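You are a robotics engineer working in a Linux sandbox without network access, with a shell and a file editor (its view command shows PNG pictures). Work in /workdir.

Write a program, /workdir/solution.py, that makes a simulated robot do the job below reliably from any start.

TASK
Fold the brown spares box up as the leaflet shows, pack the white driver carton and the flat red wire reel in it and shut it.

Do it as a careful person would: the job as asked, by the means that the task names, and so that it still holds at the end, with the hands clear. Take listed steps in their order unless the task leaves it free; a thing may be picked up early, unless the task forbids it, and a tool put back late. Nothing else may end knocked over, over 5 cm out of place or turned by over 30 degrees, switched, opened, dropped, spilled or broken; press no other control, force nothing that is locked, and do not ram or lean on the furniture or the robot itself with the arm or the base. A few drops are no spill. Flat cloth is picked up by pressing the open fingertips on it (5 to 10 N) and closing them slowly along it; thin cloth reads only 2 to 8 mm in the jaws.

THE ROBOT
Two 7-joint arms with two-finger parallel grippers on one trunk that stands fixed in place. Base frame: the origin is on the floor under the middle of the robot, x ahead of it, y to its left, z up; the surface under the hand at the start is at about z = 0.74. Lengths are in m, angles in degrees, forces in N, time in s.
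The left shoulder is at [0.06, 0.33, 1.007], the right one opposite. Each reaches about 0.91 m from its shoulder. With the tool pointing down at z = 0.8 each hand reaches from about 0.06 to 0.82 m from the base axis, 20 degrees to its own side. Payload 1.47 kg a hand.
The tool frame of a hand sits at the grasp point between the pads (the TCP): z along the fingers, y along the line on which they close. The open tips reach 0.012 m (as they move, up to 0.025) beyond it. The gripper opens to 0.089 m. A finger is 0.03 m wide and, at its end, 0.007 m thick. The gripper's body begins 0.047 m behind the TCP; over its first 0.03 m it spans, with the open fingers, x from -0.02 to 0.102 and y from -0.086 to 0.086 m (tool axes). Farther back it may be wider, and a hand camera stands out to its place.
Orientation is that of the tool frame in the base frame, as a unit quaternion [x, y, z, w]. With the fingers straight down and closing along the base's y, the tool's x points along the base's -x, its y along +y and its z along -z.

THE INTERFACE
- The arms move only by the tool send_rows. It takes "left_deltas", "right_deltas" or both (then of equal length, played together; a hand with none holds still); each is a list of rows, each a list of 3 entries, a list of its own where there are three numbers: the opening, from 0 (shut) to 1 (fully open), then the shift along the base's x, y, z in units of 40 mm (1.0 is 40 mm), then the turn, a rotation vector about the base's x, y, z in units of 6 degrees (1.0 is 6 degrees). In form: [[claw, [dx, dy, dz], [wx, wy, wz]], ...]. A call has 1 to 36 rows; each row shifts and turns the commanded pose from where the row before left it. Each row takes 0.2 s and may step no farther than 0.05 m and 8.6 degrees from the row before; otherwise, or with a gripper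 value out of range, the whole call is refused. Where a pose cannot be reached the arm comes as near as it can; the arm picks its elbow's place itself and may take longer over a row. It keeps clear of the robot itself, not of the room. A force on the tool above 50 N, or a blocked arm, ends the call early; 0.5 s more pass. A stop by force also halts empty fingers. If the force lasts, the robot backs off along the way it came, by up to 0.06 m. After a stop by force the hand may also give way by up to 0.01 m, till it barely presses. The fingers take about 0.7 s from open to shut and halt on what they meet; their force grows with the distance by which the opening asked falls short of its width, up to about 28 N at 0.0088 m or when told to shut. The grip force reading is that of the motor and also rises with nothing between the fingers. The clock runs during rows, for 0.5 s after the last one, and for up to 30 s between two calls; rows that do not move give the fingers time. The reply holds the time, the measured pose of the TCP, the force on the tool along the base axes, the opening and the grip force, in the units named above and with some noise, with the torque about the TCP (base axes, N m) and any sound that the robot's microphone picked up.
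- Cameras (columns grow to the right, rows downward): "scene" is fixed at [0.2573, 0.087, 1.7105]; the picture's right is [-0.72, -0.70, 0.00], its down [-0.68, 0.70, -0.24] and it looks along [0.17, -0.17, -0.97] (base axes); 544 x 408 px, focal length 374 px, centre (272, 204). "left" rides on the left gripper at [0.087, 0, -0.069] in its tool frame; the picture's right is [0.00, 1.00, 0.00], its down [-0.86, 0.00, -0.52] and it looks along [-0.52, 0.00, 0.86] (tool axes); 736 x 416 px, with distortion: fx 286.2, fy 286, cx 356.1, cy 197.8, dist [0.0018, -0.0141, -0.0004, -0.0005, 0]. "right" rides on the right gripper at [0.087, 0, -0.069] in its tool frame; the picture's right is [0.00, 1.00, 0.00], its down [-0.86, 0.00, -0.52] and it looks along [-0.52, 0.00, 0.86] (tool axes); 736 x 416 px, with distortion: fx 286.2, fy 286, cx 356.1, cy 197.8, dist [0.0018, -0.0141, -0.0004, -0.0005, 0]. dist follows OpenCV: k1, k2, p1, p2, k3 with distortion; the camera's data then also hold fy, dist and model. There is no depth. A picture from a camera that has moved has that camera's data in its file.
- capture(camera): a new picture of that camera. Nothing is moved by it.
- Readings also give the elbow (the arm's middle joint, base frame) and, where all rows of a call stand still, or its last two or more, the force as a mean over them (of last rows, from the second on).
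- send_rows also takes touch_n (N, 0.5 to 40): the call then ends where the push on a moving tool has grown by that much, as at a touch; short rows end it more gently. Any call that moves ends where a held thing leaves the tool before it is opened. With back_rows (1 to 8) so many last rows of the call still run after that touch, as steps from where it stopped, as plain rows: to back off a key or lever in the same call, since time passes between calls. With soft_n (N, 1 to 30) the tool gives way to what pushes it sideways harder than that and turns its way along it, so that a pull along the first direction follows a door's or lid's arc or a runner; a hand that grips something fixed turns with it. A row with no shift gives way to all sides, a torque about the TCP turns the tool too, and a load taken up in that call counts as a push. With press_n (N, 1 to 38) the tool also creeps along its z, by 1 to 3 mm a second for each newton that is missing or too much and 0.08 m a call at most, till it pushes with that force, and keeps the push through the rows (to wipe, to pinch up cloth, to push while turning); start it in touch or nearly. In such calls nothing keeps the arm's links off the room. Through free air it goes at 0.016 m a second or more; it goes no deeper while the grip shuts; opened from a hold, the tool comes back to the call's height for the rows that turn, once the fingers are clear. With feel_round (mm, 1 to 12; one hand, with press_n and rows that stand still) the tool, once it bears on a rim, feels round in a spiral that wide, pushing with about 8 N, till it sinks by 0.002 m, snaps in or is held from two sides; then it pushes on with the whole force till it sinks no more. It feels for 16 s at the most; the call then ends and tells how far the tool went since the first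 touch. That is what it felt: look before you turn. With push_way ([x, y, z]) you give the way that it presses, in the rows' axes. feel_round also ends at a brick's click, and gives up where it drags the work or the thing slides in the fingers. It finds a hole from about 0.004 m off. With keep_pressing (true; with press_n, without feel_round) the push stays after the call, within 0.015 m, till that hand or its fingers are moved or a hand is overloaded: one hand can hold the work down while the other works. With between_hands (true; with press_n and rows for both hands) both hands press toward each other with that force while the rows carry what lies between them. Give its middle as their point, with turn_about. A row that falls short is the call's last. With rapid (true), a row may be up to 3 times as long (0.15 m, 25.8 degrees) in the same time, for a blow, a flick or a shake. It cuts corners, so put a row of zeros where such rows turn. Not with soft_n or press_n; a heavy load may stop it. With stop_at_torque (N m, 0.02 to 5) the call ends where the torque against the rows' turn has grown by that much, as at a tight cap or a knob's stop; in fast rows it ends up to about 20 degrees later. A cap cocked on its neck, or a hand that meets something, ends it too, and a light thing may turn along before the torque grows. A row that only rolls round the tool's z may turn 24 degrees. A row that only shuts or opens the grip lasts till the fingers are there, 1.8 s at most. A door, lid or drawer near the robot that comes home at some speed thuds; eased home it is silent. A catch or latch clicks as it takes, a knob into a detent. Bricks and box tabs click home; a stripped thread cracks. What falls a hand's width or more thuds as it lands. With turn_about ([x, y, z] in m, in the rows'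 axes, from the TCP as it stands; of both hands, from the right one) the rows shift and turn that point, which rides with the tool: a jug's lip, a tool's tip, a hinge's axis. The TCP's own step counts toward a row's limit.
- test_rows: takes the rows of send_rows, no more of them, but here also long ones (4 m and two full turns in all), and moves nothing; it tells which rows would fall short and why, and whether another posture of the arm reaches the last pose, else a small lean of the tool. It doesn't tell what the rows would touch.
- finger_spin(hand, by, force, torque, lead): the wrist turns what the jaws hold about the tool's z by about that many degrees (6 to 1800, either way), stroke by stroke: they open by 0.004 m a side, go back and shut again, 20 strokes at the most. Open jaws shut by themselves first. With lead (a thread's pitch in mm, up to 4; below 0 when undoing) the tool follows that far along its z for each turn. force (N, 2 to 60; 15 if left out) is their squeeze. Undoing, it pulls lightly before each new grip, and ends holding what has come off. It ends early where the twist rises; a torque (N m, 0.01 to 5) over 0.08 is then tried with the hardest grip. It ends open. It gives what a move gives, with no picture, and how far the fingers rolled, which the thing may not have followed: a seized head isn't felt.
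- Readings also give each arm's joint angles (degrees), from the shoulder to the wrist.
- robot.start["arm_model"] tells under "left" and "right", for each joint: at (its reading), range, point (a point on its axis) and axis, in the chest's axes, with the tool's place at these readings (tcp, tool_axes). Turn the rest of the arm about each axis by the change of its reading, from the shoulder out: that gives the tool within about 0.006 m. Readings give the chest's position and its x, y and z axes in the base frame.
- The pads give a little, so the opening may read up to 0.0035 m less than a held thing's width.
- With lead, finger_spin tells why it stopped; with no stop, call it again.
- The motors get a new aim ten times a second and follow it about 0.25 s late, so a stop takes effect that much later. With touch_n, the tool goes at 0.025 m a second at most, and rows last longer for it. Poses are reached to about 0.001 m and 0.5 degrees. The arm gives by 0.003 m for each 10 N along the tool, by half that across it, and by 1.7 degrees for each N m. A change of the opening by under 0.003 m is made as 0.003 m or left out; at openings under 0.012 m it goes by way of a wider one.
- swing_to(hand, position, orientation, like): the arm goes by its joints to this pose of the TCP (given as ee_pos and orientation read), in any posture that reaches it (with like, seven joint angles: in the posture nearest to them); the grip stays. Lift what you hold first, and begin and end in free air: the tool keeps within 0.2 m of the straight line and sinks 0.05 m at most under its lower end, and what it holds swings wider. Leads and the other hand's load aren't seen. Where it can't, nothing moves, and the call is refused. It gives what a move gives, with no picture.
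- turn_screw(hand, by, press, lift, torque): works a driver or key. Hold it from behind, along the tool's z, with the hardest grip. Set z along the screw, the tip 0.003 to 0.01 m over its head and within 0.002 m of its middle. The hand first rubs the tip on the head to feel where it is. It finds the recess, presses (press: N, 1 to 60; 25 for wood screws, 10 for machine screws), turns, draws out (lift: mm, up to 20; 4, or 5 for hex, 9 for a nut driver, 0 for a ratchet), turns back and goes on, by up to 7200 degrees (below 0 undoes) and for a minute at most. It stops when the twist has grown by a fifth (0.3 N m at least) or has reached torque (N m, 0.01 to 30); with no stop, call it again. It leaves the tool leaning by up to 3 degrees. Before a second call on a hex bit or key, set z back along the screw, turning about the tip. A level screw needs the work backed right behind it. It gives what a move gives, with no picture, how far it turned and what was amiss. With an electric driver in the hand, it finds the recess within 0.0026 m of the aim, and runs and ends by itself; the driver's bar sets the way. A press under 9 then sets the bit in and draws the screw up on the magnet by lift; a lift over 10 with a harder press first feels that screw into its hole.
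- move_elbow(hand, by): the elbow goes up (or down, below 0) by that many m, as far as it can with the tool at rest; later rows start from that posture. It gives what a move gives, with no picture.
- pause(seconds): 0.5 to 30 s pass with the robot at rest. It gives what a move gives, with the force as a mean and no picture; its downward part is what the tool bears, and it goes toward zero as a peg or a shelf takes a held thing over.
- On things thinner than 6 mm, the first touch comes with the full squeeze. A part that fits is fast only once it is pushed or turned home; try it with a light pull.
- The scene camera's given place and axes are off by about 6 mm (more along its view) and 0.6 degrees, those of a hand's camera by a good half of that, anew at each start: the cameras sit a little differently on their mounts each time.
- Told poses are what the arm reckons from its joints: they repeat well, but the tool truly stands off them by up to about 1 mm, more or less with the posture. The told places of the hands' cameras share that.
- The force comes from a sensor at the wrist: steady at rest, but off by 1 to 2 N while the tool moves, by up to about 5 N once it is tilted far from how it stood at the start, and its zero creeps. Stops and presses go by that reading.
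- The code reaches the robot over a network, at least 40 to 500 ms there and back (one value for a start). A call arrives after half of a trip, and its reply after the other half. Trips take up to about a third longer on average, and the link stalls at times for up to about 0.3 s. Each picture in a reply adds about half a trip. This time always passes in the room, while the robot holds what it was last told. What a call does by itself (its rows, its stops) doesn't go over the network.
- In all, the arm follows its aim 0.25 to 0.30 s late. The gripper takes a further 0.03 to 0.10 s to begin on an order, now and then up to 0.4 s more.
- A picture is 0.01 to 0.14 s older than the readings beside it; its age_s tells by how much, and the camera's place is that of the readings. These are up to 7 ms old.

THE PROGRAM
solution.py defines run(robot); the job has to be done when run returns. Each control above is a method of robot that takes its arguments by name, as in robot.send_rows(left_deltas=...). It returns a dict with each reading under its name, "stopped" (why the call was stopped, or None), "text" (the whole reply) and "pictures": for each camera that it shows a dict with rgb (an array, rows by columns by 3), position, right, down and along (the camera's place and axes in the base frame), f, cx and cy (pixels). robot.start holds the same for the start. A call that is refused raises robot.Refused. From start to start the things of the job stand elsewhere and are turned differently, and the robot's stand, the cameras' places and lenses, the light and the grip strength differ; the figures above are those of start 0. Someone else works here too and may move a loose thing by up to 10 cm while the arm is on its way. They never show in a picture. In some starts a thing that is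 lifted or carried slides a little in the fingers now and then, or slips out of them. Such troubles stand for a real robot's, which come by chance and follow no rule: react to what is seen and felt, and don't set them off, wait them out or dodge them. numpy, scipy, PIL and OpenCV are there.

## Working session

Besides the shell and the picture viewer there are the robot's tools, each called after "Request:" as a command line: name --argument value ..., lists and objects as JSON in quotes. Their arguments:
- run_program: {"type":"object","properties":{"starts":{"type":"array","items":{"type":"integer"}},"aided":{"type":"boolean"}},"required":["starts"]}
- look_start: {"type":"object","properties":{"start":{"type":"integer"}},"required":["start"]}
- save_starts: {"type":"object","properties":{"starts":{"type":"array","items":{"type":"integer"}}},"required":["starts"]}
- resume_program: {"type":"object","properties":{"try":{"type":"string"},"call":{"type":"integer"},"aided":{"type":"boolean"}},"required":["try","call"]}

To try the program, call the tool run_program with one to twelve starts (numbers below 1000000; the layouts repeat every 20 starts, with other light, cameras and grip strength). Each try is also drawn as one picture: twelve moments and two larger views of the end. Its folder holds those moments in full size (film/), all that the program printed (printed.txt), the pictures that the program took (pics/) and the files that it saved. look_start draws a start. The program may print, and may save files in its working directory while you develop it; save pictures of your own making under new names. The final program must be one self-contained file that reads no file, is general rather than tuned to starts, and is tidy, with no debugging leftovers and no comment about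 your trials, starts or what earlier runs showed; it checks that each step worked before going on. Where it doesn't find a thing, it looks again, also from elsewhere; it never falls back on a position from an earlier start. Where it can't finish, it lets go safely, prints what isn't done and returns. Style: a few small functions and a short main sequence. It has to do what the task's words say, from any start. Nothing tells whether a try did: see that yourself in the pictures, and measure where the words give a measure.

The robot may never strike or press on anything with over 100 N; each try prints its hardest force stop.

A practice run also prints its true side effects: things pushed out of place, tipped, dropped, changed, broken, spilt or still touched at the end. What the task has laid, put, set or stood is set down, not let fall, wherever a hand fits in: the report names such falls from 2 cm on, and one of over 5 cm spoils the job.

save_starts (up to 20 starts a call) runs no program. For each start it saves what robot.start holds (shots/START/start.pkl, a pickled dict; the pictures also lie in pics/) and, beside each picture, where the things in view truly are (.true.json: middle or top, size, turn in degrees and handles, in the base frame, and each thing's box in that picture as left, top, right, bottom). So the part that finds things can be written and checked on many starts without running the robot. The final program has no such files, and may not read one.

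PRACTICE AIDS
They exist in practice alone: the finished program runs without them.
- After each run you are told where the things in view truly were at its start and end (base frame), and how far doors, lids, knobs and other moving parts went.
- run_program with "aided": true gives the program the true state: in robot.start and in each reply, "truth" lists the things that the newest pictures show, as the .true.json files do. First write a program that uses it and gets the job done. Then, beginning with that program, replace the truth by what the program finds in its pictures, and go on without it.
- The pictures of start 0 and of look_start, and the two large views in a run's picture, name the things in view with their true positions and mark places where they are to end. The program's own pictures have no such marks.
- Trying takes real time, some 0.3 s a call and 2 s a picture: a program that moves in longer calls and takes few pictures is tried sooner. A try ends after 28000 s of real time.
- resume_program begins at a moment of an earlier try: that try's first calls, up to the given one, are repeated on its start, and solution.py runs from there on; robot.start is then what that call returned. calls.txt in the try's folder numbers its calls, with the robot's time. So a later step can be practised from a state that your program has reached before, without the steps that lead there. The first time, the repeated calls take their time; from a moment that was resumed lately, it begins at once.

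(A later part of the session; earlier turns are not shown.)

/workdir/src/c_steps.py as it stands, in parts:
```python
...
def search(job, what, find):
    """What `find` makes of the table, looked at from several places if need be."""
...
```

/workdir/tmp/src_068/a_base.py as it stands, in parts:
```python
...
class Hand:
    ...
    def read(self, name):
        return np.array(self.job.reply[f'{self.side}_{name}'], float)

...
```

Request:
run_program --starts '[818,906,1019,1116,1211]' --aided true

```text
start 818: the program ran to its end; ended at 1146 s after 545 calls; force stops 0; side effects: none; picture: runs/075_start818/film.png
truly, at the start (base frame, m): brown spares box middle [0.41, -0.123, 0.741], turned -169.0 degrees; white driver carton middle [0.347, 0.224, 0.748], turned 172.0 degrees; brown spares box inside top [0.41, -0.124, 0.743], turned -169.0 degrees; flat red wire reel middle [0.437, 0.189, 0.748], turned -99.0 degrees; brown spares box left back ear middle [0.546, -0.201, 0.741], turned to 0.0 degrees (shut 90.0, open 0.0); brown spares box left lid wing middle [0.556, -0.305, 0.741], turned to 0.0 degrees (shut 90.0, open 0.0); brown spares box back wall middle [0.43, -0.225, 0.741], turned to -0.0 degrees (shut 90.0, open 0.0); brown spares box left side middle [0.527, -0.1, 0.741], turned to -0.0 degrees (shut 90.0, open 0.0); brown spares box lid middle [0.449, -0.322, 0.741], turned to 0.0 degrees (shut 90.0, open 0.0); blue workshop t-shirt middle [0.578, 0.407, 0.784], its own corners (two of the hem, then the upper outer ends) [[0.672, 0.416, 0.744], [0.568, 0.388, 0.742], [0.659, 0.536, 0.752], [0.647, 0.348, 0.741]], the middle of its top edge [0.468, 0.44, 0.744], 12% lying open; box leaflet middle [0.681, 0.011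, 0.873], turned -85.0 degrees; brown spares box left front ear middle [0.507, 0.001, 0.741], turned to -0.0 degrees (shut 90.0, open 0.0); brown spares box inner wall middle [0.378, 0.04, 0.741], turned to -0.0 degrees (shut 90.0, open 0.0); brown spares box lid flap middle [0.467, -0.415, 0.741], turned to 0.0 degrees (shut 90.0, open 0.0); brown spares box right back ear middle [0.313, -0.246, 0.741], turned to 0.0 degrees (shut 90.0, open 0.0); brown spares box right lid wing middle [0.344, -0.346, 0.741], turned to 0.0 degrees (shut 90.0, open 0.0)
truly, at the end (base frame, m): brown spares box middle [0.391, 0.113, 0.741], turned -180.0 degrees; brown spares box wall top middle [0.39, 0.186, 0.797], turned to 88.6 degrees (shut 90.0, open 0.0); brown spares box lid middle [0.391, 0.106, 0.796], turned to 92.4 degrees (shut 90.0, open 0.0); brown spares box lid flap middle [0.39, 0.178, 0.773], turned to 87.4 degrees (shut 90.0, open 0.0); brown spares box inner wall middle [0.39, 0.182, 0.77], turned to 90.7 degrees (shut 90.0, open 0.0); brown spares box front wall middle [0.39, 0.189, 0.769], turned to 89.5 degrees (shut 90.0, open 0.0); brown spares box right lid wing middle [0.303, 0.108, 0.775], turned to 88.0 degrees (shut 90.0, open 0.0); brown spares box left lid wing middle [0.478, 0.11, 0.775], turned to 88.0 degrees (shut 90.0, open 0.0); brown spares box right side middle [0.299, 0.112, 0.769], turned to 89.3 degrees (shut 90.0, open 0.0); brown spares box left side middle [0.482, 0.113, 0.769], turned to 89.3 degrees (shut 90.0, open 0.0); brown spares box back wall middle [0.391, 0.035, 0.769], turned to 87.7 degrees (shut 90.0, open 0.0); brown spares box left back ear middle [0.454, 0.04, 0.769], turned to 89.5 degrees (shut 90.0, open 0.0); box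 leaflet middle [0.681, 0.011, 0.873], turned -85.0 degrees; blue workshop t-shirt middle [0.578, 0.407, 0.784], its own corners (two of the hem, then the upper outer ends) [[0.672, 0.416, 0.744], [0.568, 0.388, 0.742], [0.659, 0.536, 0.752], [0.647, 0.348, 0.741]], the middle of its top edge [0.468, 0.44, 0.744], 12% lying open
truly, parts that move: brown spares box left back ear turns from 90 (shut) to 0 (open) degrees: 0 at the start, -13.2 to 161.6 on the way, 89.5 at the end; brown spares box left lid wing turns from 90 (shut) to 0 (open) degrees: 0 at the start, 0 to 161 on the way, 88 at the end; brown spares box back wall turns from 90 (shut) to 0 (open) degrees: -0 at the start, -0.5 to 90.5 on the way, 87.7 at the end; brown spares box left side turns from 90 (shut) to 0 (open) degrees: -0 at the start, -0 to 141.1 on the way, 89.3 at the end; brown spares box lid turns from 90 (shut) to 0 (open) degrees: 0 at the start, -0.2 to 92.4 on the way, 92.4 at the end; brown spares box left front ear turns from 90 (shut) to 0 (open) degrees: -0 at the start, -13.2 to 162.2 on the way, 89.6 at the end; brown spares box inner wall turns from 90 (shut) to 0 (open) degrees: -0 at the start, -7.2 to 108.7 on the way, 90.7 at the end; brown spares box lid flap turns from 90 (shut) to 0 (open) degrees: 0 at the start, 0 to 118.7 on the way, 87.4 at the end

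start 906: the program ran to its end; ended at 1115 s after 580 calls; force stops 1, the hardest at 50 N; side effects: none; picture: runs/075_start906/film.png
truly, at the start (base frame, m): brown spares box middle [0.413, -0.108, 0.741], turned 160.0 degrees; white driver carton middle [0.335, 0.16, 0.748], turned 133.0 degrees; brown spares box inside top [0.412, -0.11, 0.743], turned 160.0 degrees; flat red wire reel middle [0.447, 0.158, 0.748], turned -82.0 degrees; box leaflet middle [0.684, -0.089, 0.873], turned -90.0 degrees; brown spares box left back ear middle [0.491, -0.245, 0.741], turned to 0.0 degrees (shut 90.0, open 0.0); brown spares box left side middle [0.525, -0.148, 0.741], turned to -0.0 degrees (shut 90.0, open 0.0); brown spares box inner wall middle [0.468, 0.048, 0.741], turned to -0.0 degrees (shut 90.0, open 0.0); brown spares box wall top middle [0.458, 0.019, 0.741], turned to -0.0 degrees (shut 90.0, open 0.0); brown spares box left lid wing middle [0.445, -0.339, 0.741], turned to 0.0 degrees (shut 90.0, open 0.0); brown spares box right front ear middle [0.335, 0.028, 0.741], turned to -0.0 degrees (shut 90.0, open 0.0); brown spares box front wall middle [0.448, -0.01, 0.741], turned to -0.0 degrees (shut 90.0, open 0.0); blue workshop t-shirt middle [0.578, 0.358, 0.784], its own corners (two of the hem, then the upper outer ends) [[0.672, 0.366, 0.744], [0.568, 0.339, 0.742], [0.658, 0.487, 0.752], [0.647, 0.298, 0.741]], the middle of its top edge [0.467, 0.39, 0.744], 12% lying open; brown spares box left front ear middle [0.559, -0.051, 0.741], turned to -0.0 degrees (shut 90.0, open 0.0); brown spares box back wall middle [0.378, -0.207, 0.741], turned to -0.0 degrees (shut 90.0, open 0.0); brown spares box lid middle [0.345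, -0.3, 0.741], turned to 0.0 degrees (shut 90.0, open 0.0)
truly, at the end (base frame, m): brown spares box middle [0.393, 0.114, 0.741], turned -179.0 degrees; brown spares box wall top middle [0.393, 0.188, 0.797], turned to 88.9 degrees (shut 90.0, open 0.0); brown spares box lid middle [0.394, 0.107, 0.796], turned to 92.6 degrees (shut 90.0, open 0.0); brown spares box lid flap middle [0.393, 0.179, 0.773], turned to 87.2 degrees (shut 90.0, open 0.0); brown spares box inner wall middle [0.393, 0.184, 0.77], turned to 90.4 degrees (shut 90.0, open 0.0); brown spares box front wall middle [0.393, 0.191, 0.769], turned to 89.5 degrees (shut 90.0, open 0.0); brown spares box left lid wing middle [0.481, 0.111, 0.775], turned to 88.1 degrees (shut 90.0, open 0.0); brown spares box right lid wing middle [0.306, 0.109, 0.775], turned to 88.1 degrees (shut 90.0, open 0.0); brown spares box left side middle [0.485, 0.115, 0.769], turned to 89.3 degrees (shut 90.0, open 0.0); brown spares box right side middle [0.302, 0.113, 0.769], turned to 89.3 degrees (shut 90.0, open 0.0); brown spares box back wall middle [0.394, 0.036, 0.769], turned to 87.7 degrees (shut 90.0, open 0.0); brown spares box left back ear middle [0.457, 0.041, 0.769], turned to 89.5 degrees (shut 90.0, open 0.0); blue workshop t-shirt middle [0.578, 0.357, 0.783], its own corners (two of the hem, then the upper outer ends) [[0.672, 0.366, 0.744], [0.568, 0.339, 0.742], [0.658, 0.487, 0.752], [0.647, 0.298, 0.741]], the middle of its top edge [0.467, 0.39, 0.744], 12% lying open; box leaflet middle [0.693, -0.091, 0.873], turned -90.0 degrees
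truly, parts that move: brown spares box left back ear turns from 90 (shut) to 0 (open) degrees: 0 at the start, -12.5 to 159.4 on the way, 89.5 at the end; brown spares box left side turns from 90 (shut) to 0 (open) degrees: -0 at the start, -0 to 140.7 on the way, 89.3 at the end; brown spares box inner wall turns from 90 (shut) to 0 (open) degrees: -0 at the start, -7.2 to 109.1 on the way, 90.4 at the end; brown spares box wall top turns from 90 (shut) to 0 (open) degrees: -0 at the start, -0 to 110.6 on the way, 88.9 at the end; brown spares box left lid wing turns from 90 (shut) to 0 (open) degrees: 0 at the start, 0 to 164.6 on the way, 88.1 at the end; brown spares box right front ear turns from 90 (shut) to 0 (open) degrees: -0 at the start, -7.6 to 161.2 on the way, 89.6 at the end; brown spares box front wall turns from 90 (shut) to 0 (open) degrees: -0 at the start, -0 to 91 on the way, 89.5 at the end; brown spares box left front ear turns from 90 (shut) to 0 (open) degrees: -0 at the start, -12.5 to 163.4 on the way, 89.6 at the end

start 1019: the program ran to its end; ended at 1035 s after 561 calls; force stops 0; side effects: none; picture: runs/075_start1019/film.png
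truly, at the start (base frame, m): brown spares box middle [0.534, -0.297, 0.741], turned -155.0 degrees; white driver carton middle [0.414, 0.083, 0.748], turned 142.0 degrees; brown spares box inside top [0.535, -0.299, 0.743], turned -155.0 degrees; flat red wire reel middle [0.543, 0.041, 0.748], turned -101.0 degrees; brown spares box right front ear middle [0.383, -0.254, 0.741], turned to -0.0 degrees (shut 90.0, open 0.0); brown spares box right side middle [0.426, -0.347, 0.741], turned to -0.0 degrees (shut 90.0, open 0.0); brown spares box front wall middle [0.49, -0.203, 0.741], turned to -0.0 degrees (shut 90.0, open 0.0); brown spares box wall top middle [0.477, -0.175, 0.741], turned to -0.0 degrees (shut 90.0, open 0.0); brown spares box inner wall middle [0.464, -0.147, 0.741], turned to -0.0 degrees (shut 90.0, open 0.0); brown spares box right back ear middle [0.47, -0.44, 0.741], turned to 0.0 degrees (shut 90.0, open 0.0); brown spares box back wall middle [0.578, -0.392, 0.741], turned to -0.0 degrees (shut 90.0, open 0.0); brown spares box left front ear middle [0.599, -0.154, 0.741], turned to -0.0 degrees (shut 90.0, open 0.0); brown spares box left side middle [0.642, -0.247, 0.741], turned to -0.0 degrees (shut 90.0, open 0.0); brown spares box right lid wing middle [0.524, -0.53, 0.741], turned to 0.0 degrees (shut 90.0, open 0.0); brown spares box left back ear middle [0.685, -0.34, 0.741], turned to 0.0 degrees (shut 90.0, open 0.0); brown spares box lid middle [0.62, -0.481, 0.741], turned to 0.0 degrees (shut 90.0, open 0.0)
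truly, at the end (base frame, m): brown spares box middle [0.473, 0.114, 0.741], turned 180.0 degrees; brown spares box wall top middle [0.473, 0.187, 0.797], turned to 86.1 degrees (shut 90.0, open 0.0); brown spares box lid middle [0.473, 0.107, 0.795], turned to 93.1 degrees (shut 90.0, open 0.0); brown spares box lid flap middle [0.473, 0.179, 0.771], turned to 86.7 degrees (shut 90.0, open 0.0); brown spares box inner wall middle [0.473, 0.184, 0.77], turned to 93.1 degrees (shut 90.0, open 0.0); brown spares box front wall middle [0.473, 0.191, 0.769], turned to 89.5 degrees (shut 90.0, open 0.0); brown spares box left lid wing middle [0.56, 0.109, 0.774], turned to 88.1 degrees (shut 90.0, open 0.0); brown spares box right lid wing middle [0.385, 0.11, 0.774], turned to 88.1 degrees (shut 90.0, open 0.0); brown spares box left side middle [0.564, 0.113, 0.769], turned to 89.4 degrees (shut 90.0, open 0.0); brown spares box right side middle [0.381, 0.114, 0.769], turned to 89.4 degrees (shut 90.0, open 0.0); brown spares box back wall middle [0.472, 0.036, 0.769], turned to 87.7 degrees (shut 90.0, open 0.0); blue workshop t-shirt middle [0.678, 0.258, 0.783], its own corners (two of the hem, then the upper outer ends) [[0.772, 0.266, 0.744], [0.668, 0.239, 0.742], [0.758, 0.387, 0.752], [0.747, 0.198, 0.741]], the middle of its top edge [0.567, 0.29, 0.744], 12% lying open; box leaflet middle [0.791, -0.175, 0.873], turned -82.0 degrees
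truly, parts that move: brown spares box right front ear turns from 90 (shut) to 0 (open) degrees: -0 at the start, -12.6 to 160.8 on the way, 89.6 at the end; brown spares box right side turns from 90 (shut) to 0 (open) degrees: -0 at the start, -0 to 140.7 on the way, 89.4 at the end; brown spares box front wall turns from 90 (shut) to 0 (open) degrees: -0 at the start, -0.1 to 90.8 on the way, 89.5 at the end; brown spares box wall top turns from 90 (shut) to 0 (open) degrees: -0 at the start, -0 to 109.9 on the way, 86.1 at the end; brown spares box inner wall turns from 90 (shut) to 0 (open) degrees: -0 at the start, -7.3 to 110.7 on the way, 93.1 at the end; brown spares box right back ear turns from 90 (shut) to 0 (open) degrees: 0 at the start, -12.5 to 160.5 on the way, 89.4 at the end; brown spares box back wall turns from 90 (shut) to 0 (open) degrees: -0 at the start, -0.6 to 90.5 on the way, 87.7 at the end; brown spares box left front ear turns from 90 (shut) to 0 (open) degrees: -0 at the start, -13.9 to 161.4 on the way, 89.6 at the end

start 1116: the program ran to its end; ended at 1038 s after 530 calls; force stops 0; side effects: none; picture: runs/075_start1116/film.png
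truly, at the start (base frame, m): brown spares box middle [0.401, -0.145, 0.741], turned -179.0 degrees; white driver carton middle [0.335, 0.154, 0.748], turned 113.0 degrees; brown spares box inside top [0.401, -0.147, 0.743], turned -179.0 degrees; flat red wire reel middle [0.421, 0.117, 0.748], turned -83.0 degrees; blue workshop t-shirt middle [0.578, 0.358, 0.784], its own corners (two of the hem, then the upper outer ends) [[0.672, 0.366, 0.744], [0.568, 0.339, 0.742], [0.658, 0.487, 0.752], [0.647, 0.298, 0.741]], the middle of its top edge [0.467, 0.39, 0.744], 12% lying open; brown spares box back wall middle [0.403, -0.25, 0.741], turned to -0.0 degrees (shut 90.0, open 0.0); brown spares box left back ear middle [0.522, -0.245, 0.741], turned to 0.0 degrees (shut 90.0, open 0.0); brown spares box right back ear middle [0.284, -0.25, 0.741], turned to 0.0 degrees (shut 90.0, open 0.0); brown spares box left side middle [0.52, -0.143, 0.741], turned to -0.0 degrees (shut 90.0, open 0.0); brown spares box lid middle [0.405, -0.349, 0.741], turned to 0.0 degrees (shut 90.0, open 0.0); brown spares box right side middle [0.282, -0.148, 0.741], turned to -0.0 degrees (shut 90.0, open 0.0); box leaflet middle [0.666, -0.143, 0.873], turned -86.0 degrees; brown spares box left lid wing middle [0.513, -0.35, 0.741], turned to 0.0 degrees (shut 90.0, open 0.0); brown spares box front wall middle [0.399, -0.041, 0.741], turned to -0.0 degrees (shut 90.0, open 0.0); brown spares box inner wall middle [0.398, 0.02, 0.741], turned to -0.0 degrees (shut 90.0, open 0.0); brown spares box right lid wing middle [0.297, -0.354, 0.741], turned to 0.0 degrees (shut 90.0, open 0.0)
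truly, at the end (base frame, m): brown spares box middle [0.368, 0.114, 0.741], turned 180.0 degrees; brown spares box wall top middle [0.368, 0.187, 0.797], turned to 87.8 degrees (shut 90.0, open 0.0); brown spares box lid middle [0.368, 0.106, 0.796], turned to 92.9 degrees (shut 90.0, open 0.0); brown spares box lid flap middle [0.368, 0.179, 0.772], turned to 86.9 degrees (shut 90.0, open 0.0); brown spares box inner wall middle [0.368, 0.183, 0.77], turned to 91.4 degrees (shut 90.0, open 0.0); brown spares box front wall middle [0.368, 0.19, 0.769], turned to 89.5 degrees (shut 90.0, open 0.0); brown spares box left lid wing middle [0.455, 0.109, 0.775], turned to 88.1 degrees (shut 90.0, open 0.0); brown spares box left side middle [0.459, 0.113, 0.769], turned to 89.4 degrees (shut 90.0, open 0.0); brown spares box right side middle [0.276, 0.114, 0.769], turned to 89.4 degrees (shut 90.0, open 0.0); brown spares box back wall middle [0.367, 0.036, 0.769], turned to 87.7 degrees (shut 90.0, open 0.0); brown spares box left back ear middle [0.43, 0.04, 0.769], turned to 89.6 degrees (shut 90.0, open 0.0); blue workshop t-shirt middle [0.578, 0.358, 0.784], its own corners (two of the hem, then the upper outer ends) [[0.672, 0.366, 0.744], [0.568, 0.339, 0.742], [0.658, 0.487, 0.752], [0.647, 0.298, 0.741]], the middle of its top edge [0.467, 0.39, 0.744], 12% lying open; box leaflet middle [0.666, -0.143, 0.873], turned -86.0 degrees
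truly, parts that move: brown spares box back wall turns from 90 (shut) to 0 (open) degrees: -0 at the start, -0.3 to 90.5 on the way, 87.7 at the end; brown spares box left back ear turns from 90 (shut) to 0 (open) degrees: 0 at the start, -12.4 to 161.4 on the way, 89.6 at the end; brown spares box right back ear turns from 90 (shut) to 0 (open) degrees: 0 at the start, -8.3 to 159.9 on the way, 89.5 at the end; brown spares box left side turns from 90 (shut) to 0 (open) degrees: -0 at the start, -0 to 140.7 on the way, 89.4 at the end; brown spares box lid turns from 90 (shut) to 0 (open) degrees: 0 at the start, -0.2 to 92.9 on the way, 92.9 at the end; brown spares box right side turns from 90 (shut) to 0 (open) degrees: -0 at the start, -0 to 138.7 on the way, 89.4 at the end; brown spares box left lid wing turns from 90 (shut) to 0 (open) degrees: 0 at the start, 0 to 161.9 on the way, 88.1 at the end; brown spares box front wall turns from 90 (shut) to 0 (open) degrees: -0 at the start, -0.1 to 91 on the way, 89.5 at the end

start 1211: the program ran to its end; ended at 1083 s after 540 calls; force stops 0; side effects: none; picture: runs/075_start1211/film.png
truly, at the start (base frame, m): brown spares box middle [0.402, -0.114, 0.741], turned 155.0 degrees; white driver carton middle [0.301, 0.177, 0.748], turned -15.0 degrees; brown spares box inside top [0.401, -0.116, 0.743], turned 155.0 degrees; flat red wire reel middle [0.415, 0.142, 0.748], turned -90.0 degrees; brown spares box inner wall middle [0.473, 0.036, 0.741], turned to -0.0 degrees (shut 90.0, open 0.0); brown spares box wall top middle [0.46, 0.008, 0.741], turned to -0.0 degrees (shut 90.0, open 0.0); brown spares box back wall middle [0.357, -0.208, 0.741], turned to -0.0 degrees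 (shut 90.0, open 0.0); brown spares box right front ear middle [0.338, 0.03, 0.741], turned to -0.0 degrees (shut 90.0, open 0.0); brown spares box left back ear middle [0.466, -0.258, 0.741], turned to 0.0 degrees (shut 90.0, open 0.0); brown spares box left side middle [0.51, -0.165, 0.741], turned to -0.0 degrees (shut 90.0, open 0.0); brown spares box front wall middle [0.446, -0.02, 0.741], turned to -0.0 degrees (shut 90.0, open 0.0); blue workshop t-shirt middle [0.578, 0.358, 0.784], its own corners (two of the hem, then the upper outer ends) [[0.672, 0.366, 0.744], [0.568, 0.339, 0.742], [0.658, 0.487, 0.752], [0.647, 0.298, 0.741]], the middle of its top edge [0.467, 0.39, 0.744], 12% lying open; box leaflet middle [0.669, -0.181, 0.873], turned -96.0 degrees; brown spares box lid middle [0.315, -0.298, 0.741], turned to 0.0 degrees (shut 90.0, open 0.0); brown spares box left lid wing middle [0.411, -0.347, 0.741], turned to 0.0 degrees (shut 90.0, open 0.0); brown spares box right back ear middle [0.25, -0.156, 0.741], turned to 0.0 degrees (shut 90.0, open 0.0)
truly, at the end (base frame, m): brown spares box middle [0.405, 0.113, 0.741], turned 180.0 degrees; brown spares box wall top middle [0.405, 0.187, 0.797], turned to 88.5 degrees (shut 90.0, open 0.0); brown spares box lid middle [0.405, 0.106, 0.796], turned to 92.7 degrees (shut 90.0, open 0.0); brown spares box lid flap middle [0.405, 0.178, 0.772], turned to 87.1 degrees (shut 90.0, open 0.0); brown spares box inner wall middle [0.405, 0.183, 0.77], turned to 90.8 degrees (shut 90.0, open 0.0); brown spares box front wall middle [0.405, 0.19, 0.769], turned to 89.5 degrees (shut 90.0, open 0.0); brown spares box right lid wing middle [0.317, 0.109, 0.775], turned to 88.1 degrees (shut 90.0, open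 0.0); brown spares box left lid wing middle [0.493, 0.109, 0.775], turned to 88.1 degrees (shut 90.0, open 0.0); brown spares box right side middle [0.313, 0.113, 0.769], turned to 89.3 degrees (shut 90.0, open 0.0); brown spares box left side middle [0.497, 0.113, 0.769], turned to 89.3 degrees (shut 90.0, open 0.0); brown spares box back wall middle [0.405, 0.035, 0.769], turned to 87.7 degrees (shut 90.0, open 0.0); brown spares box left back ear middle [0.467, 0.039, 0.769], turned to 89.5 degrees (shut 90.0, open 0.0); blue workshop t-shirt middle [0.578, 0.357, 0.783], its own corners (two of the hem, then the upper outer ends) [[0.672, 0.366, 0.744], [0.568, 0.339, 0.742], [0.657, 0.488, 0.752], [0.647, 0.298, 0.741]], the middle of its top edge [0.467, 0.39, 0.744], 12% lying open; box leaflet middle [0.672, -0.182, 0.873], turned -97.0 degrees
truly, parts that move: brown spares box inner wall turns from 90 (shut) to 0 (open) degrees: -0 at the start, -7 to 108.9 on the way, 90.8 at the end; brown spares box wall top turns from 90 (shut) to 0 (open) degrees: -0 at the start, -0 to 108.4 on the way, 88.5 at the end; brown spares box back wall turns from 90 (shut) to 0 (open) degrees: -0 at the start, -0.1 to 90.5 on the way, 87.7 at the end; brown spares box right front ear turns from 90 (shut) to 0 (open) degrees: -0 at the start, -9.5 to 163.9 on the way, 89.6 at the end; brown spares box left back ear turns from 90 (shut) to 0 (open) degrees: 0 at the start, -13.6 to 162.2 on the way, 89.5 at the end; brown spares box left side turns from 90 (shut) to 0 (open) degrees: -0 at the start, -0 to 141.3 on the way, 89.3 at the end; brown spares box front wall turns from 90 (shut) to 0 (open) degrees: -0 at the start, -0.1 to 90.9 on the way, 89.5 at the end; brown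 spares box lid turns from 90 (shut) to 0 (open) degrees: 0 at the start, -0.2 to 92.7 on the way, 92.7 at the end
```

```bash
cd /workdir && ./sm 075
```

```text
== 075_start1019 0:0 1:41 2:121 3:170 4:189 5:222 6:239 7:271 8:309 9:333 10:374 11:395 12:466 13:481 14:519 
* pry False
170 shot<look MOVED leaflet [2. 1. 0.]
* pry False
324 grip<squeeze_inner_wall l [-0.1 71. 16.2] F[ 0.1 0. -0.1] g22.4 <<left : row 1 (row 1: the arm can't take that pose from this posture; short by 0.0 m and 4.0 degrees)
The box is folded, packed and shut.
== 075_start1116 0:0 1:43 2:111 3:145 4:164 5:197 6:214 7:246 8:284 9:308 10:349 11:373 12:444 13:451 14:489 
* pry False
356 raise_lid<fold_back_wall r [ 0.6 -340.6 146.7] F[ 0.3 -1.1 -0.2] g0.0 q[ 37 -31 -41 156 19 49 -12] E-430
The box is folded, packed and shut.
== 075_start1211 0:0 1:42 2:110 3:144 4:163 5:196 6:213 7:245 8:283 9:307 10:348 11:369 12:440 13:447 14:498 
144 shot<look MOVED leaflet [ 3. -1. 0.]
The box is folded, packed and shut.
== 075_start818 0:0 1:43 2:124 3:158 4:177 5:210 6:227 7:259 8:297 9:322 10:363 11:387 12:458 13:465 14:503 
* pry False
313 grip<squeeze_inner_wall l [ 0.4 71.7 17.1] F[ 0. -0.2 0.5] g22.4 <<left : row 1 (row 1: the arm can't take that pose from this posture; short by 0.0 m and 3.0 degrees
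The box is folded, packed and shut.
== 075_start906 0:0 1:43 2:124 2:163 3:197 4:216 5:249 6:266 7:298 8:336 9:360 10:401 11:424 12:495 13:502 14:540 
145 push<pry r [-159.9 20. -0.2] F[0.1 0.3 0.7] g0.0 STOP the force on the tool passed its limit at 50
Trouble: the right arm ran into something.
177 shot<look MOVED leaflet [3. 0. 0.]
197 shot<look MOVED leaflet [ 6. -2. 0.]
* pry False
The box is folded, packed and shut.
```

```bash
cd /workdir && ./lg 075_start906 . 900 | sed -n '/#STEP 2/,/#STEP 3/p' | grep -v -E 'survey|let_go|rise<' | cut -c1-150 | head -42;  ./lg 075_start1211 . 900 | sed -n '/#STEP 13/,/#STEP 14/p' | grep -v -E 'rise<' | sed 's/TRUE.*box(/box(/' | cut -c1-150;  ./lg 075_start1019 . 900 | sed -n '/#STEP 8/,/#STEP 9/p' | cut -c1-130 | tail -14
```

```text
#STEP 2 fold_near_side 124
126 stand_by<fold_near_side r [ 430.2 -330. 229.9] F[ 0.3 -0.1 0.2] g0.0
127 tuck_elbow<stand_by r [ 430.1 -329.7 230. ] F[ 0.2 -0.2 0.4] g0.0 q[ 27 -22 -23 132 -9 68 8] E-379
129 hold_down<fold_near_side l [434.3 -49.6 70.2] F[ 0.2 -0.7 0. ] g0.0
130 feel<lower l [434.5 -49.7 16.4] F[ 0. -0.6 -0.8] g0.0
131 feel<hold_down l [434.9 -49.4 5.2] F[ 0.4 -0.4 0.2] g0.0 STOP touch
132 hold_down<fold_near_side l [435.7 -50.4 3.6] F[-9.1 7.5 30.7] g0.0
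133 push<hold_down l [436. -50.6 3.5] F[-9.9 8.2 34.5] g0.0
135 fold_panel<fold_near_side r [-111.1 20.3 169.4] F[0.6 0.4 0.4] g0.0
137 shot<look r [-110.8 20. 169.7] F[0.2 0.5 0.4] g0.0
138 shot<look TRUE box(415,-110,-20.0)
* fit_box (414.7,-111.1,-19.8) 570 
* fit_angle near side 1.5
* fit_box (414.8,-111.1,-19.8) 573 ns=2
139 fold_panel<fold_near_side r [-167.5 19.9 120.1] F[0.1 0.3 0.4] g0.0
140 pry<fold_panel r [-166.8 20.5 25. ] F[0.2 0.4 0.7] g0.0
141 feel<lower r [-167.4 19.9 6.4] F[0.3 0.4 0.3] g0.0
142 feel<pry r [-168.2 19.9 -0.3] F[0.1 0.7 0.6] g0.0 STOP touch
143 pry<fold_panel r [-161.1 20.3 0.5] F[0.3 0.4 0.8] g0.0 STOP touch
144 pry<fold_panel r [-160.7 20. -0.4] F[-3.3 -0.8 1.6] g0.0
145 push<pry r [-159.9 20. -0.2] F[0.1 0.3 0.7] g0.0 STOP the force on the tool passed its limit at 50
Trouble: the right arm ran into something.
* fit_box (417.9,-111.2,-19.6) 1321 
* fit_box (418.0,-111.2,-19.6) 1322 
* fit_box (418.0,-111.2,-19.6) 1323 
#STEP 2 fold_near_side 163
165 stand_by<fold_near_side r [ 84.7 -202.4 229.5] F[0.1 0.5 0.1] g0.0
166 tuck_elbow<stand_by r [ 84.5 -202.2 229.6] F[0.1 0.6 0.3] g0.0 q[ 28 -22 -24 132 -10 68 8] E-382
168 hold_down<fold_near_side l [ 0.4 61.1 69.4] F[ 0.2 -0.6 -0.2] g0.0
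169 feel<lower l [-0.4 63.3 15.3] F[ 0.4 -0.2 0.2] g0.0
170 feel<hold_down l [ 0.7 62.5 5.7] F[ 0.3 -1.3 0.8] g0.0 STOP touch
171 hold_down<fold_near_side l [ 2.2 63.7 2.6] F[-9.8 4.8 27.4] g2.0
172 push<hold_down l [ 2.6 63.6 2.5] F[-12.3 5.7 34.6] g2.4
174 fold_panel<fold_near_side r [-110.4 19.2 169.4] F[0.2 0.2 0.6] g0.0
176 shot<look r [-110.5 19.2 169.3] F[0. 0. 0.5] g0.0
177 shot<look TRUE box(419,-114,-19.0) MOVED leaflet [3. 0. 0.]
* fit_box (419.1,-114.7,-19.5) 575 ns=2
* fit_angle near side 1.5
* fit_box (419.1,-114.7,-19.5) 576 ns=2
178 fold_panel<fold_near_side r [-168.1 20.7 120.5] F[-0.3 0.8 0.5] g0.0
179 pry<fold_panel r [-167.2 19.9 25.2] F[0.1 0.4 0.5] g0.0
180 feel<lower r [-166.9 20.3 7. ] F[0.1 0.4 0.3] g0.0
#STEP 13 pack 447
449 sight<put l [-76.3 214.3 130.6] F[ 0.1 -1.3 -0.1] g84.8
450 shot<sight l [-76.1 214. 130.9] F[-0. -1.5 0.5] g84.8
451 shot<sight box(406,109,0.0) carton(329,325,-180.0) e reel(331,440,107.0)
* sight carton (327.5,327.2,0.0)
452 carry<put l [-76. 214.5 78.6] F[-0.3 -1.2 0. ] g84.8
453 feel<carry l [-76.5 215.4 12.1] F[ 0.3 -1.4 0.4] g84.8
454 grip<carry l [-76.3 215.4 3.7] F[ 0.3 -1.6 1. ] g51.2
455 carry<put l [-77.8 214.9 24.5] F[-0. -1.4 -0.4] g51.2
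456 carry<put l [-35.2 149.6 26.4] F[-0.2 -0.9 0.2] g51.2
457 carry<put l [-34.6 150.4 75.9] F[-0.8 -1.3 -0.2] g51.2
458 carry<put l [-34.3 0.4 76. ] F[-0. -1.3 -0.3] g51.2
459 feel<lower l [-34.2 0.4 23.1] F[-0.2 -1.4 -0.1] g51.2
460 feel<carry l [-33.9 0.4 6.8] F[-0. -1.6 0.6] g51.2 STOP touch
461 grip<carry l [-33.9 0.4 10.3] F[-0. -1.8 0.3] g68.4
464 sight<put l [-34.5 -0.4 130.3] F[ 0.2 -1.4 0.1] g84.4
465 shot<sight l [-34.5 -0.4 130.3] F[-0. -1.5 0.3] g84.4
466 shot<sight box(406,109,0.0) carton(372,112,-180.0) e reel(331,440,107.0)
* sight carton (369.0,114.2,0.0)
468 sight<put l [-75.5 329.7 130.8] F[-0.3 -1.2 0.1] g84.4
469 shot<sight l [-75.4 329.6 130.8] F[-0.1 -1.5 0.4] g84.4
470 shot<sight box(406,109,0.0) carton(372,112,-180.0) e reel(331,440,107.0)
* sight reel (329.0,443.0,0.0)
471 carry<put l [-75.5 330.8 78.6] F[-0.1 -1.4 0.5] g84.4
472 feel<carry l [-75.4 331. 12. ] F[-0. -1.8 0.6] g84.4
473 grip<carry l [-74.7 330.8 2.2] F[-0.1 -1.5 0. ] g42.3
474 grip<carry l [-74.7 330.8 6.9] F[ 0.2 -1.7 0.3] g68.4
477 sight<put l [-75.3 330.6 129.6] F[-0.3 -1.4 0.3] g84.4
478 shot<sight l [-75.4 330.6 129.3] F[-0. -1.5 0. ] g84.4
479 shot<sight box(406,109,0.0) carton(372,112,-180.0) e reel(381,516,108.0)
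481 sight<put l [-24.1 405.5 131.3] F[ 1. -1.6 0.9] g84.4
482 shot<sight l [-25.1 404.5 130.7] F[-0.2 -1.4 0.4] g84.4
483 shot<sight box(406,109,0.0) carton(372,112,-180.0) e reel(381,516,108.0)
* sight reel (379.0,518.0,0.0)
484 carry<put l [-25. 406. 78.2] F[ 0.6 -1.7 0.3] g84.4
485 feel<carry l [-25.6 406. 12.3] F[ 0.1 -1.5 0.1] g84.4
486 grip<carry l [-25.7 406.2 4. ] F[-0.1 -1.2 0.8] g52.0
487 carry<put l [-24. 405.2 25.3] F[-0.2 -1.4 0.2] g52.0
488 carry<put l [ 41.3 150.8 26.5] F[-0.1 -1.2 0.1] g52.0
489 carry<put l [ 41.5 149.6 76. ] F[-0. -1.1 -0.2] g52.0
490 carry<put l [42.5 0.5 76.7] F[ 0.2 -0.8 0.1] g52.0
491 feel<lower l [42.4 -0.1 21.2] F[-0.3 -1. -0.2] g52.0
492 feel<carry l [42.7 0.1 6.6] F[-0.2 -1. 0.5] g52.0 STOP touch
493 grip<carry l [42.7 0.1 9.8] F[-0.2 -1.3 0. ] g67.7
496 sight<put l [ 41.7 0.2 129.9] F[-0.2 -1.3 0. ] g84.8
497 shot<sight l [ 41.8 0.4 129.9] F[-0.3 -1.1 0.2] g84.8
498 shot<sight box(406,109,0.0) carton(372,112,-180.0) e reel(450,112,107.0)
* sight reel (447.0,114.0,-1.4)
#STEP 14 shut_lid 498
321 squeeze_inner_wall<lock_front_wall l [ 0.3 66.3 14.7] F[-0.8 1.5 2.9] g29.6
322 squeeze_inner_wall<lock_front_wall l [ 0.2 69.3 15.1] F[-0. 5.4 2.9] g20.7
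323 squeeze_inner_wall<lock_front_wall l [ 0.3 70.3 16.4] F[ 4.1 -3.2 -3.2] g15.6
324 grip<squeeze_inner_wall l [-0.1 71. 16.2] F[ 0.1 0. -0.1] g22.4 <<left : row 1 (row 1: the arm can't take that pose from this 
325 squeeze_inner_wall<lock_front_wall l [ 0. 69.4 15.5] F[-0.2 -0.1 -0.1] g22.4
326 squeeze_inner_wall<lock_front_wall l [ 0. 73.7 15.6] F[-2.8 -0.2 2.7] g9.1
327 grip<seat_tabs l [-0.3 73.6 15.7] F[-0.2 -0.1 -0.1] g23.9
328 seat_tabs<lock_front_wall l [ 0.4 73.2 80. ] F[-0.2 -0.1 -0.1] g24.3
329 seat_tabs<lock_front_wall l [-0.4 72.9 72. ] F[-0.1 -0.2 0. ] g0.0
330 feel<seat_tabs l [-0.6 73.1 59.7] F[-0.2 -0.1 0. ] g0.0 STOP touch <<heard: click, click
331 seat_tabs<lock_front_wall l [-0. 72. 58.4] F[-8.8 4.1 21.8] g0.0
332 rise<seat_tabs l [-0.2 71.7 72.9] F[-0.3 0.1 -0.2] g0.0
333 rise<seat_tabs l [ 0.4 72.3 80.7] F[-0.2 -0.1 0. ] g0.0
#STEP 9 lift_flap 333
```

```bash
cd /workdir && cat > tmp/t11.py <<'E'
import glob,re,sys,collections
rows=collections.defaultdict(list)
for d in sum((sorted(glob.glob(f'/workdir/runs/{p}*')) for p in sys.argv[1:]),[]):
    L=open(d+'/printed.txt').read().split('\n'); name=None;k=0
    for i,l in enumerate(L):
        m=re.search(r'fit_angle (.*) [-\d.]+$',l)
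        if m: name=m[1];k=0
        if 'feel<pry' in l:
            def z(l): 
                m=re.search(r'\[ *(\S+) +(\S+) +(\S+) *\] F\[ *(\S+) +(\S+) +(\S+) *\]',l); return (float(m[3]),float(m[6])) if m else (0,0)
            res='S' if any('limit' in x for x in L[i:i+6]) else L[i+6].split()[-1][0]
            t,f=z(l); k+=1
            rows[name+str(k)].append(f"{res}{z(L[i+2])[0]-t:+.1f}/{z(L[i+3])[0]-t:+.1f}/{z(L[i+3])[1]-f:.0f}")
for k,v in rows.items(): print(k,' '.join(v))
E
python3 tmp/t11.py 070 075; echo; python3 tmp/t11.py 068
```

```text
near side1 T+0.6/+0.5/5 T-0.1/+0.3/6 T-0.2/-0.1/6 T-0.2/-0.2/8 T+0.2/+0.2/5 T+0.0/-0.2/3 F+0.0/+0.2/7 T+0.3/+0.3/6 T-0.2/-0.1/7 T-0.3/-0.2/3 T-0.1/+0.2/7 S-0.1/+0.1/0 T+0.0/+0.0/1
far side1 T+0.1/+2.2/0 T+0.2/+1.7/-0 T-0.1/+0.9/-0 T+0.5/+2.4/0 T+0.4/+2.1/0 T+0.2/+2.0/0 T+0.2/+2.0/-2 T-0.1/+1.4/0 T+0.2/+2.1/-0 T+0.7/+3.1/-0 T+0.1/+1.1/0
wall top1 T-0.2/-0.2/4 T-0.2/-0.1/5 T+0.0/-0.1/4 F+0.3/+0.2/1 T-0.1/-0.1/4 F-0.1/-0.1/2 F-0.1/+0.0/2 F-0.2/-0.1/3 T+0.0/+0.1/4 F-0.1/-0.1/5 F+0.2/-0.1/3
wall top2 T-0.1/+0.0/2 T-0.2/-0.2/3 T+0.3/+0.0/3 T+0.4/+0.3/1 T+0.1/+0.3/3 T-0.4/-0.3/2 T+0.2/+0.0/4 T+0.3/+0.2/2 T-0.2/-0.2/5 T+0.0/+0.1/5 T-0.2/-0.2/5
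flap1 T-0.2/-0.2/2 T-0.1/-0.1/2 T-0.1/-0.1/2 T+0.1/+0.2/3 T+0.4/+0.4/3 T-0.2/-0.2/4 T-0.1/-0.1/4 T+0.0/-0.1/3 T-0.2/-0.1/4 T+0.0/+0.1/-0 T+0.1/+0.2/4
near wing1 F-0.1/+0.0/3 T-0.4/-0.1/3 F+0.0/+0.0/3 T-0.1/+0.0/5 T-0.1/+0.1/3 T+0.2/+0.2/5 T+0.0/+0.1/6 T-0.1/-0.2/4 T-0.1/+0.2/6 T+0.0/+0.1/5 T-0.1/+0.0/5 T-0.2/-0.1/6
far wing1 T-0.2/+1.6/-0 T+0.3/+1.5/-0 T-0.2/+0.8/0 T+0.0/+1.6/0 T+0.1/+1.9/0 T+0.2/+1.0/0 T-0.1/+1.6/0 T-0.2/+1.0/0 T-0.1/+1.1/0 T+0.0/+1.5/0

near side1 T-0.3/+0.1/5 T+0.2/+0.4/5 T-0.2/+0.1/6 T+0.0/+0.2/7 T-0.4/-0.2/8
far side1 T+0.7/+2.4/0 T+0.1/+2.1/0 T+0.0/+2.2/0 T+0.4/+2.5/0 T+0.0/+2.7/0
wall top1 T-0.1/-0.1/5 F-0.3/-0.3/3 F-0.2/-0.1/5 F+0.3/+0.3/4 F-0.1/-0.1/4
wall top2 T-0.1/-0.1/5 T+0.1/+0.0/4 T+0.3/+0.1/4 T-0.2/-0.2/5 T-0.2/-0.2/4
flap1 T+0.0/+0.0/3 T+0.0/+0.0/4 T-0.1/+0.0/2 T-0.2/-0.1/4 T-0.2/-0.1/4
near wing1 T-0.2/-0.2/6 T-0.1/+0.0/4 T+0.0/+0.0/6 S+0.1/-0.2/-0 T-0.3/-0.1/5 T-0.4/-0.2/6
far wing1 T+0.4/+2.0/0 F+0.7/+1.4/0 T-0.2/+2.7/0 T+0.8/+2.0/0 T-0.1/+1.5/0 T+0.0/+2.5/-0
```

Request:
save_starts --starts '[3000,3001,3002,3003,3004,3005,3006,3007,3008,3009,3010,3011,3012,3013,3014,3015,3016,3017,3018,3019]'

```text
shots/3000: start.pkl, pics/000_scene.true.json, pics/000_right.true.json, pics/000_left.true.json
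shots/3001: start.pkl, pics/000_scene.true.json, pics/000_right.true.json, pics/000_left.true.json
shots/3002: start.pkl, pics/000_scene.true.json, pics/000_right.true.json, pics/000_left.true.json
shots/3003: start.pkl, pics/000_scene.true.json, pics/000_right.true.json, pics/000_left.true.json
shots/3004: start.pkl, pics/000_scene.true.json, pics/000_right.true.json, pics/000_left.true.json
shots/3005: start.pkl, pics/000_scene.true.json, pics/000_right.true.json, pics/000_left.true.json
shots/3006: start.pkl, pics/000_scene.true.json, pics/000_right.true.json, pics/000_left.true.json
shots/3007: start.pkl, pics/000_scene.true.json, pics/000_right.true.json, pics/000_left.true.json
shots/3008: start.pkl, pics/000_scene.true.json, pics/000_right.true.json, pics/000_left.true.json
shots/3009: start.pkl, pics/000_scene.true.json, pics/000_right.true.json, pics/000_left.true.json
shots/3010: start.pkl, pics/000_scene.true.json, pics/000_right.true.json, pics/000_left.true.json
shots/3011: start.pkl, pics/000_scene.true.json, pics/000_right.true.json, pics/000_left.true.json
shots/3012: start.pkl, pics/000_scene.true.json, pics/000_right.true.json, pics/000_left.true.json
shots/3013: start.pkl, pics/000_scene.true.json, pics/000_right.true.json, pics/000_left.true.json
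shots/3014: start.pkl, pics/000_scene.true.json, pics/000_right.true.json, pics/000_left.true.json
shots/3015: start.pkl, pics/000_scene.true.json, pics/000_right.true.json, pics/000_left.true.json
shots/3016: start.pkl, pics/000_scene.true.json, pics/000_right.true.json, pics/000_left.true.json
shots/3017: start.pkl, pics/000_scene.true.json, pics/000_right.true.json, pics/000_left.true.json
shots/3018: start.pkl, pics/000_scene.true.json, pics/000_right.true.json, pics/000_left.true.json
shots/3019: start.pkl, pics/000_scene.true.json, pics/000_right.true.json, pics/000_left.true.json
```

Request:
save_starts --starts '[4000,4001,4002,4003,4004,4005,4006,4007,4008,4009,4010,4011,4012,4013,4014,4015,4016,4017,4018,4019]'

```text
shots/4000: start.pkl, pics/000_scene.true.json, pics/000_right.true.json, pics/000_left.true.json
shots/4001: start.pkl, pics/000_scene.true.json, pics/000_right.true.json, pics/000_left.true.json
shots/4002: start.pkl, pics/000_scene.true.json, pics/000_right.true.json, pics/000_left.true.json
shots/4003: start.pkl, pics/000_scene.true.json, pics/000_right.true.json, pics/000_left.true.json
shots/4004: start.pkl, pics/000_scene.true.json, pics/000_right.true.json, pics/000_left.true.json
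shots/4005: start.pkl, pics/000_scene.true.json, pics/000_right.true.json, pics/000_left.true.json
shots/4006: start.pkl, pics/000_scene.true.json, pics/000_right.true.json, pics/000_left.true.json
shots/4007: start.pkl, pics/000_scene.true.json, pics/000_right.true.json, pics/000_left.true.json
shots/4008: start.pkl, pics/000_scene.true.json, pics/000_right.true.json, pics/000_left.true.json
shots/4009: start.pkl, pics/000_scene.true.json, pics/000_right.true.json, pics/000_left.true.json
shots/4010: start.pkl, pics/000_scene.true.json, pics/000_right.true.json, pics/000_left.true.json
shots/4011: start.pkl, pics/000_scene.true.json, pics/000_right.true.json, pics/000_left.true.json
shots/4012: start.pkl, pics/000_scene.true.json, pics/000_right.true.json, pics/000_left.true.json
shots/4013: start.pkl, pics/000_scene.true.json, pics/000_right.true.json, pics/000_left.true.json
shots/4014: start.pkl, pics/000_scene.true.json, pics/000_right.true.json, pics/000_left.true.json
shots/4015: start.pkl, pics/000_scene.true.json, pics/000_right.true.json, pics/000_left.true.json
shots/4016: start.pkl, pics/000_scene.true.json, pics/000_right.true.json, pics/000_left.true.json
shots/4017: start.pkl, pics/000_scene.true.json, pics/000_right.true.json, pics/000_left.true.json
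shots/4018: start.pkl, pics/000_scene.true.json, pics/000_right.true.json, pics/000_left.true.json
shots/4019: start.pkl, pics/000_scene.true.json, pics/000_right.true.json, pics/000_left.true.json
```

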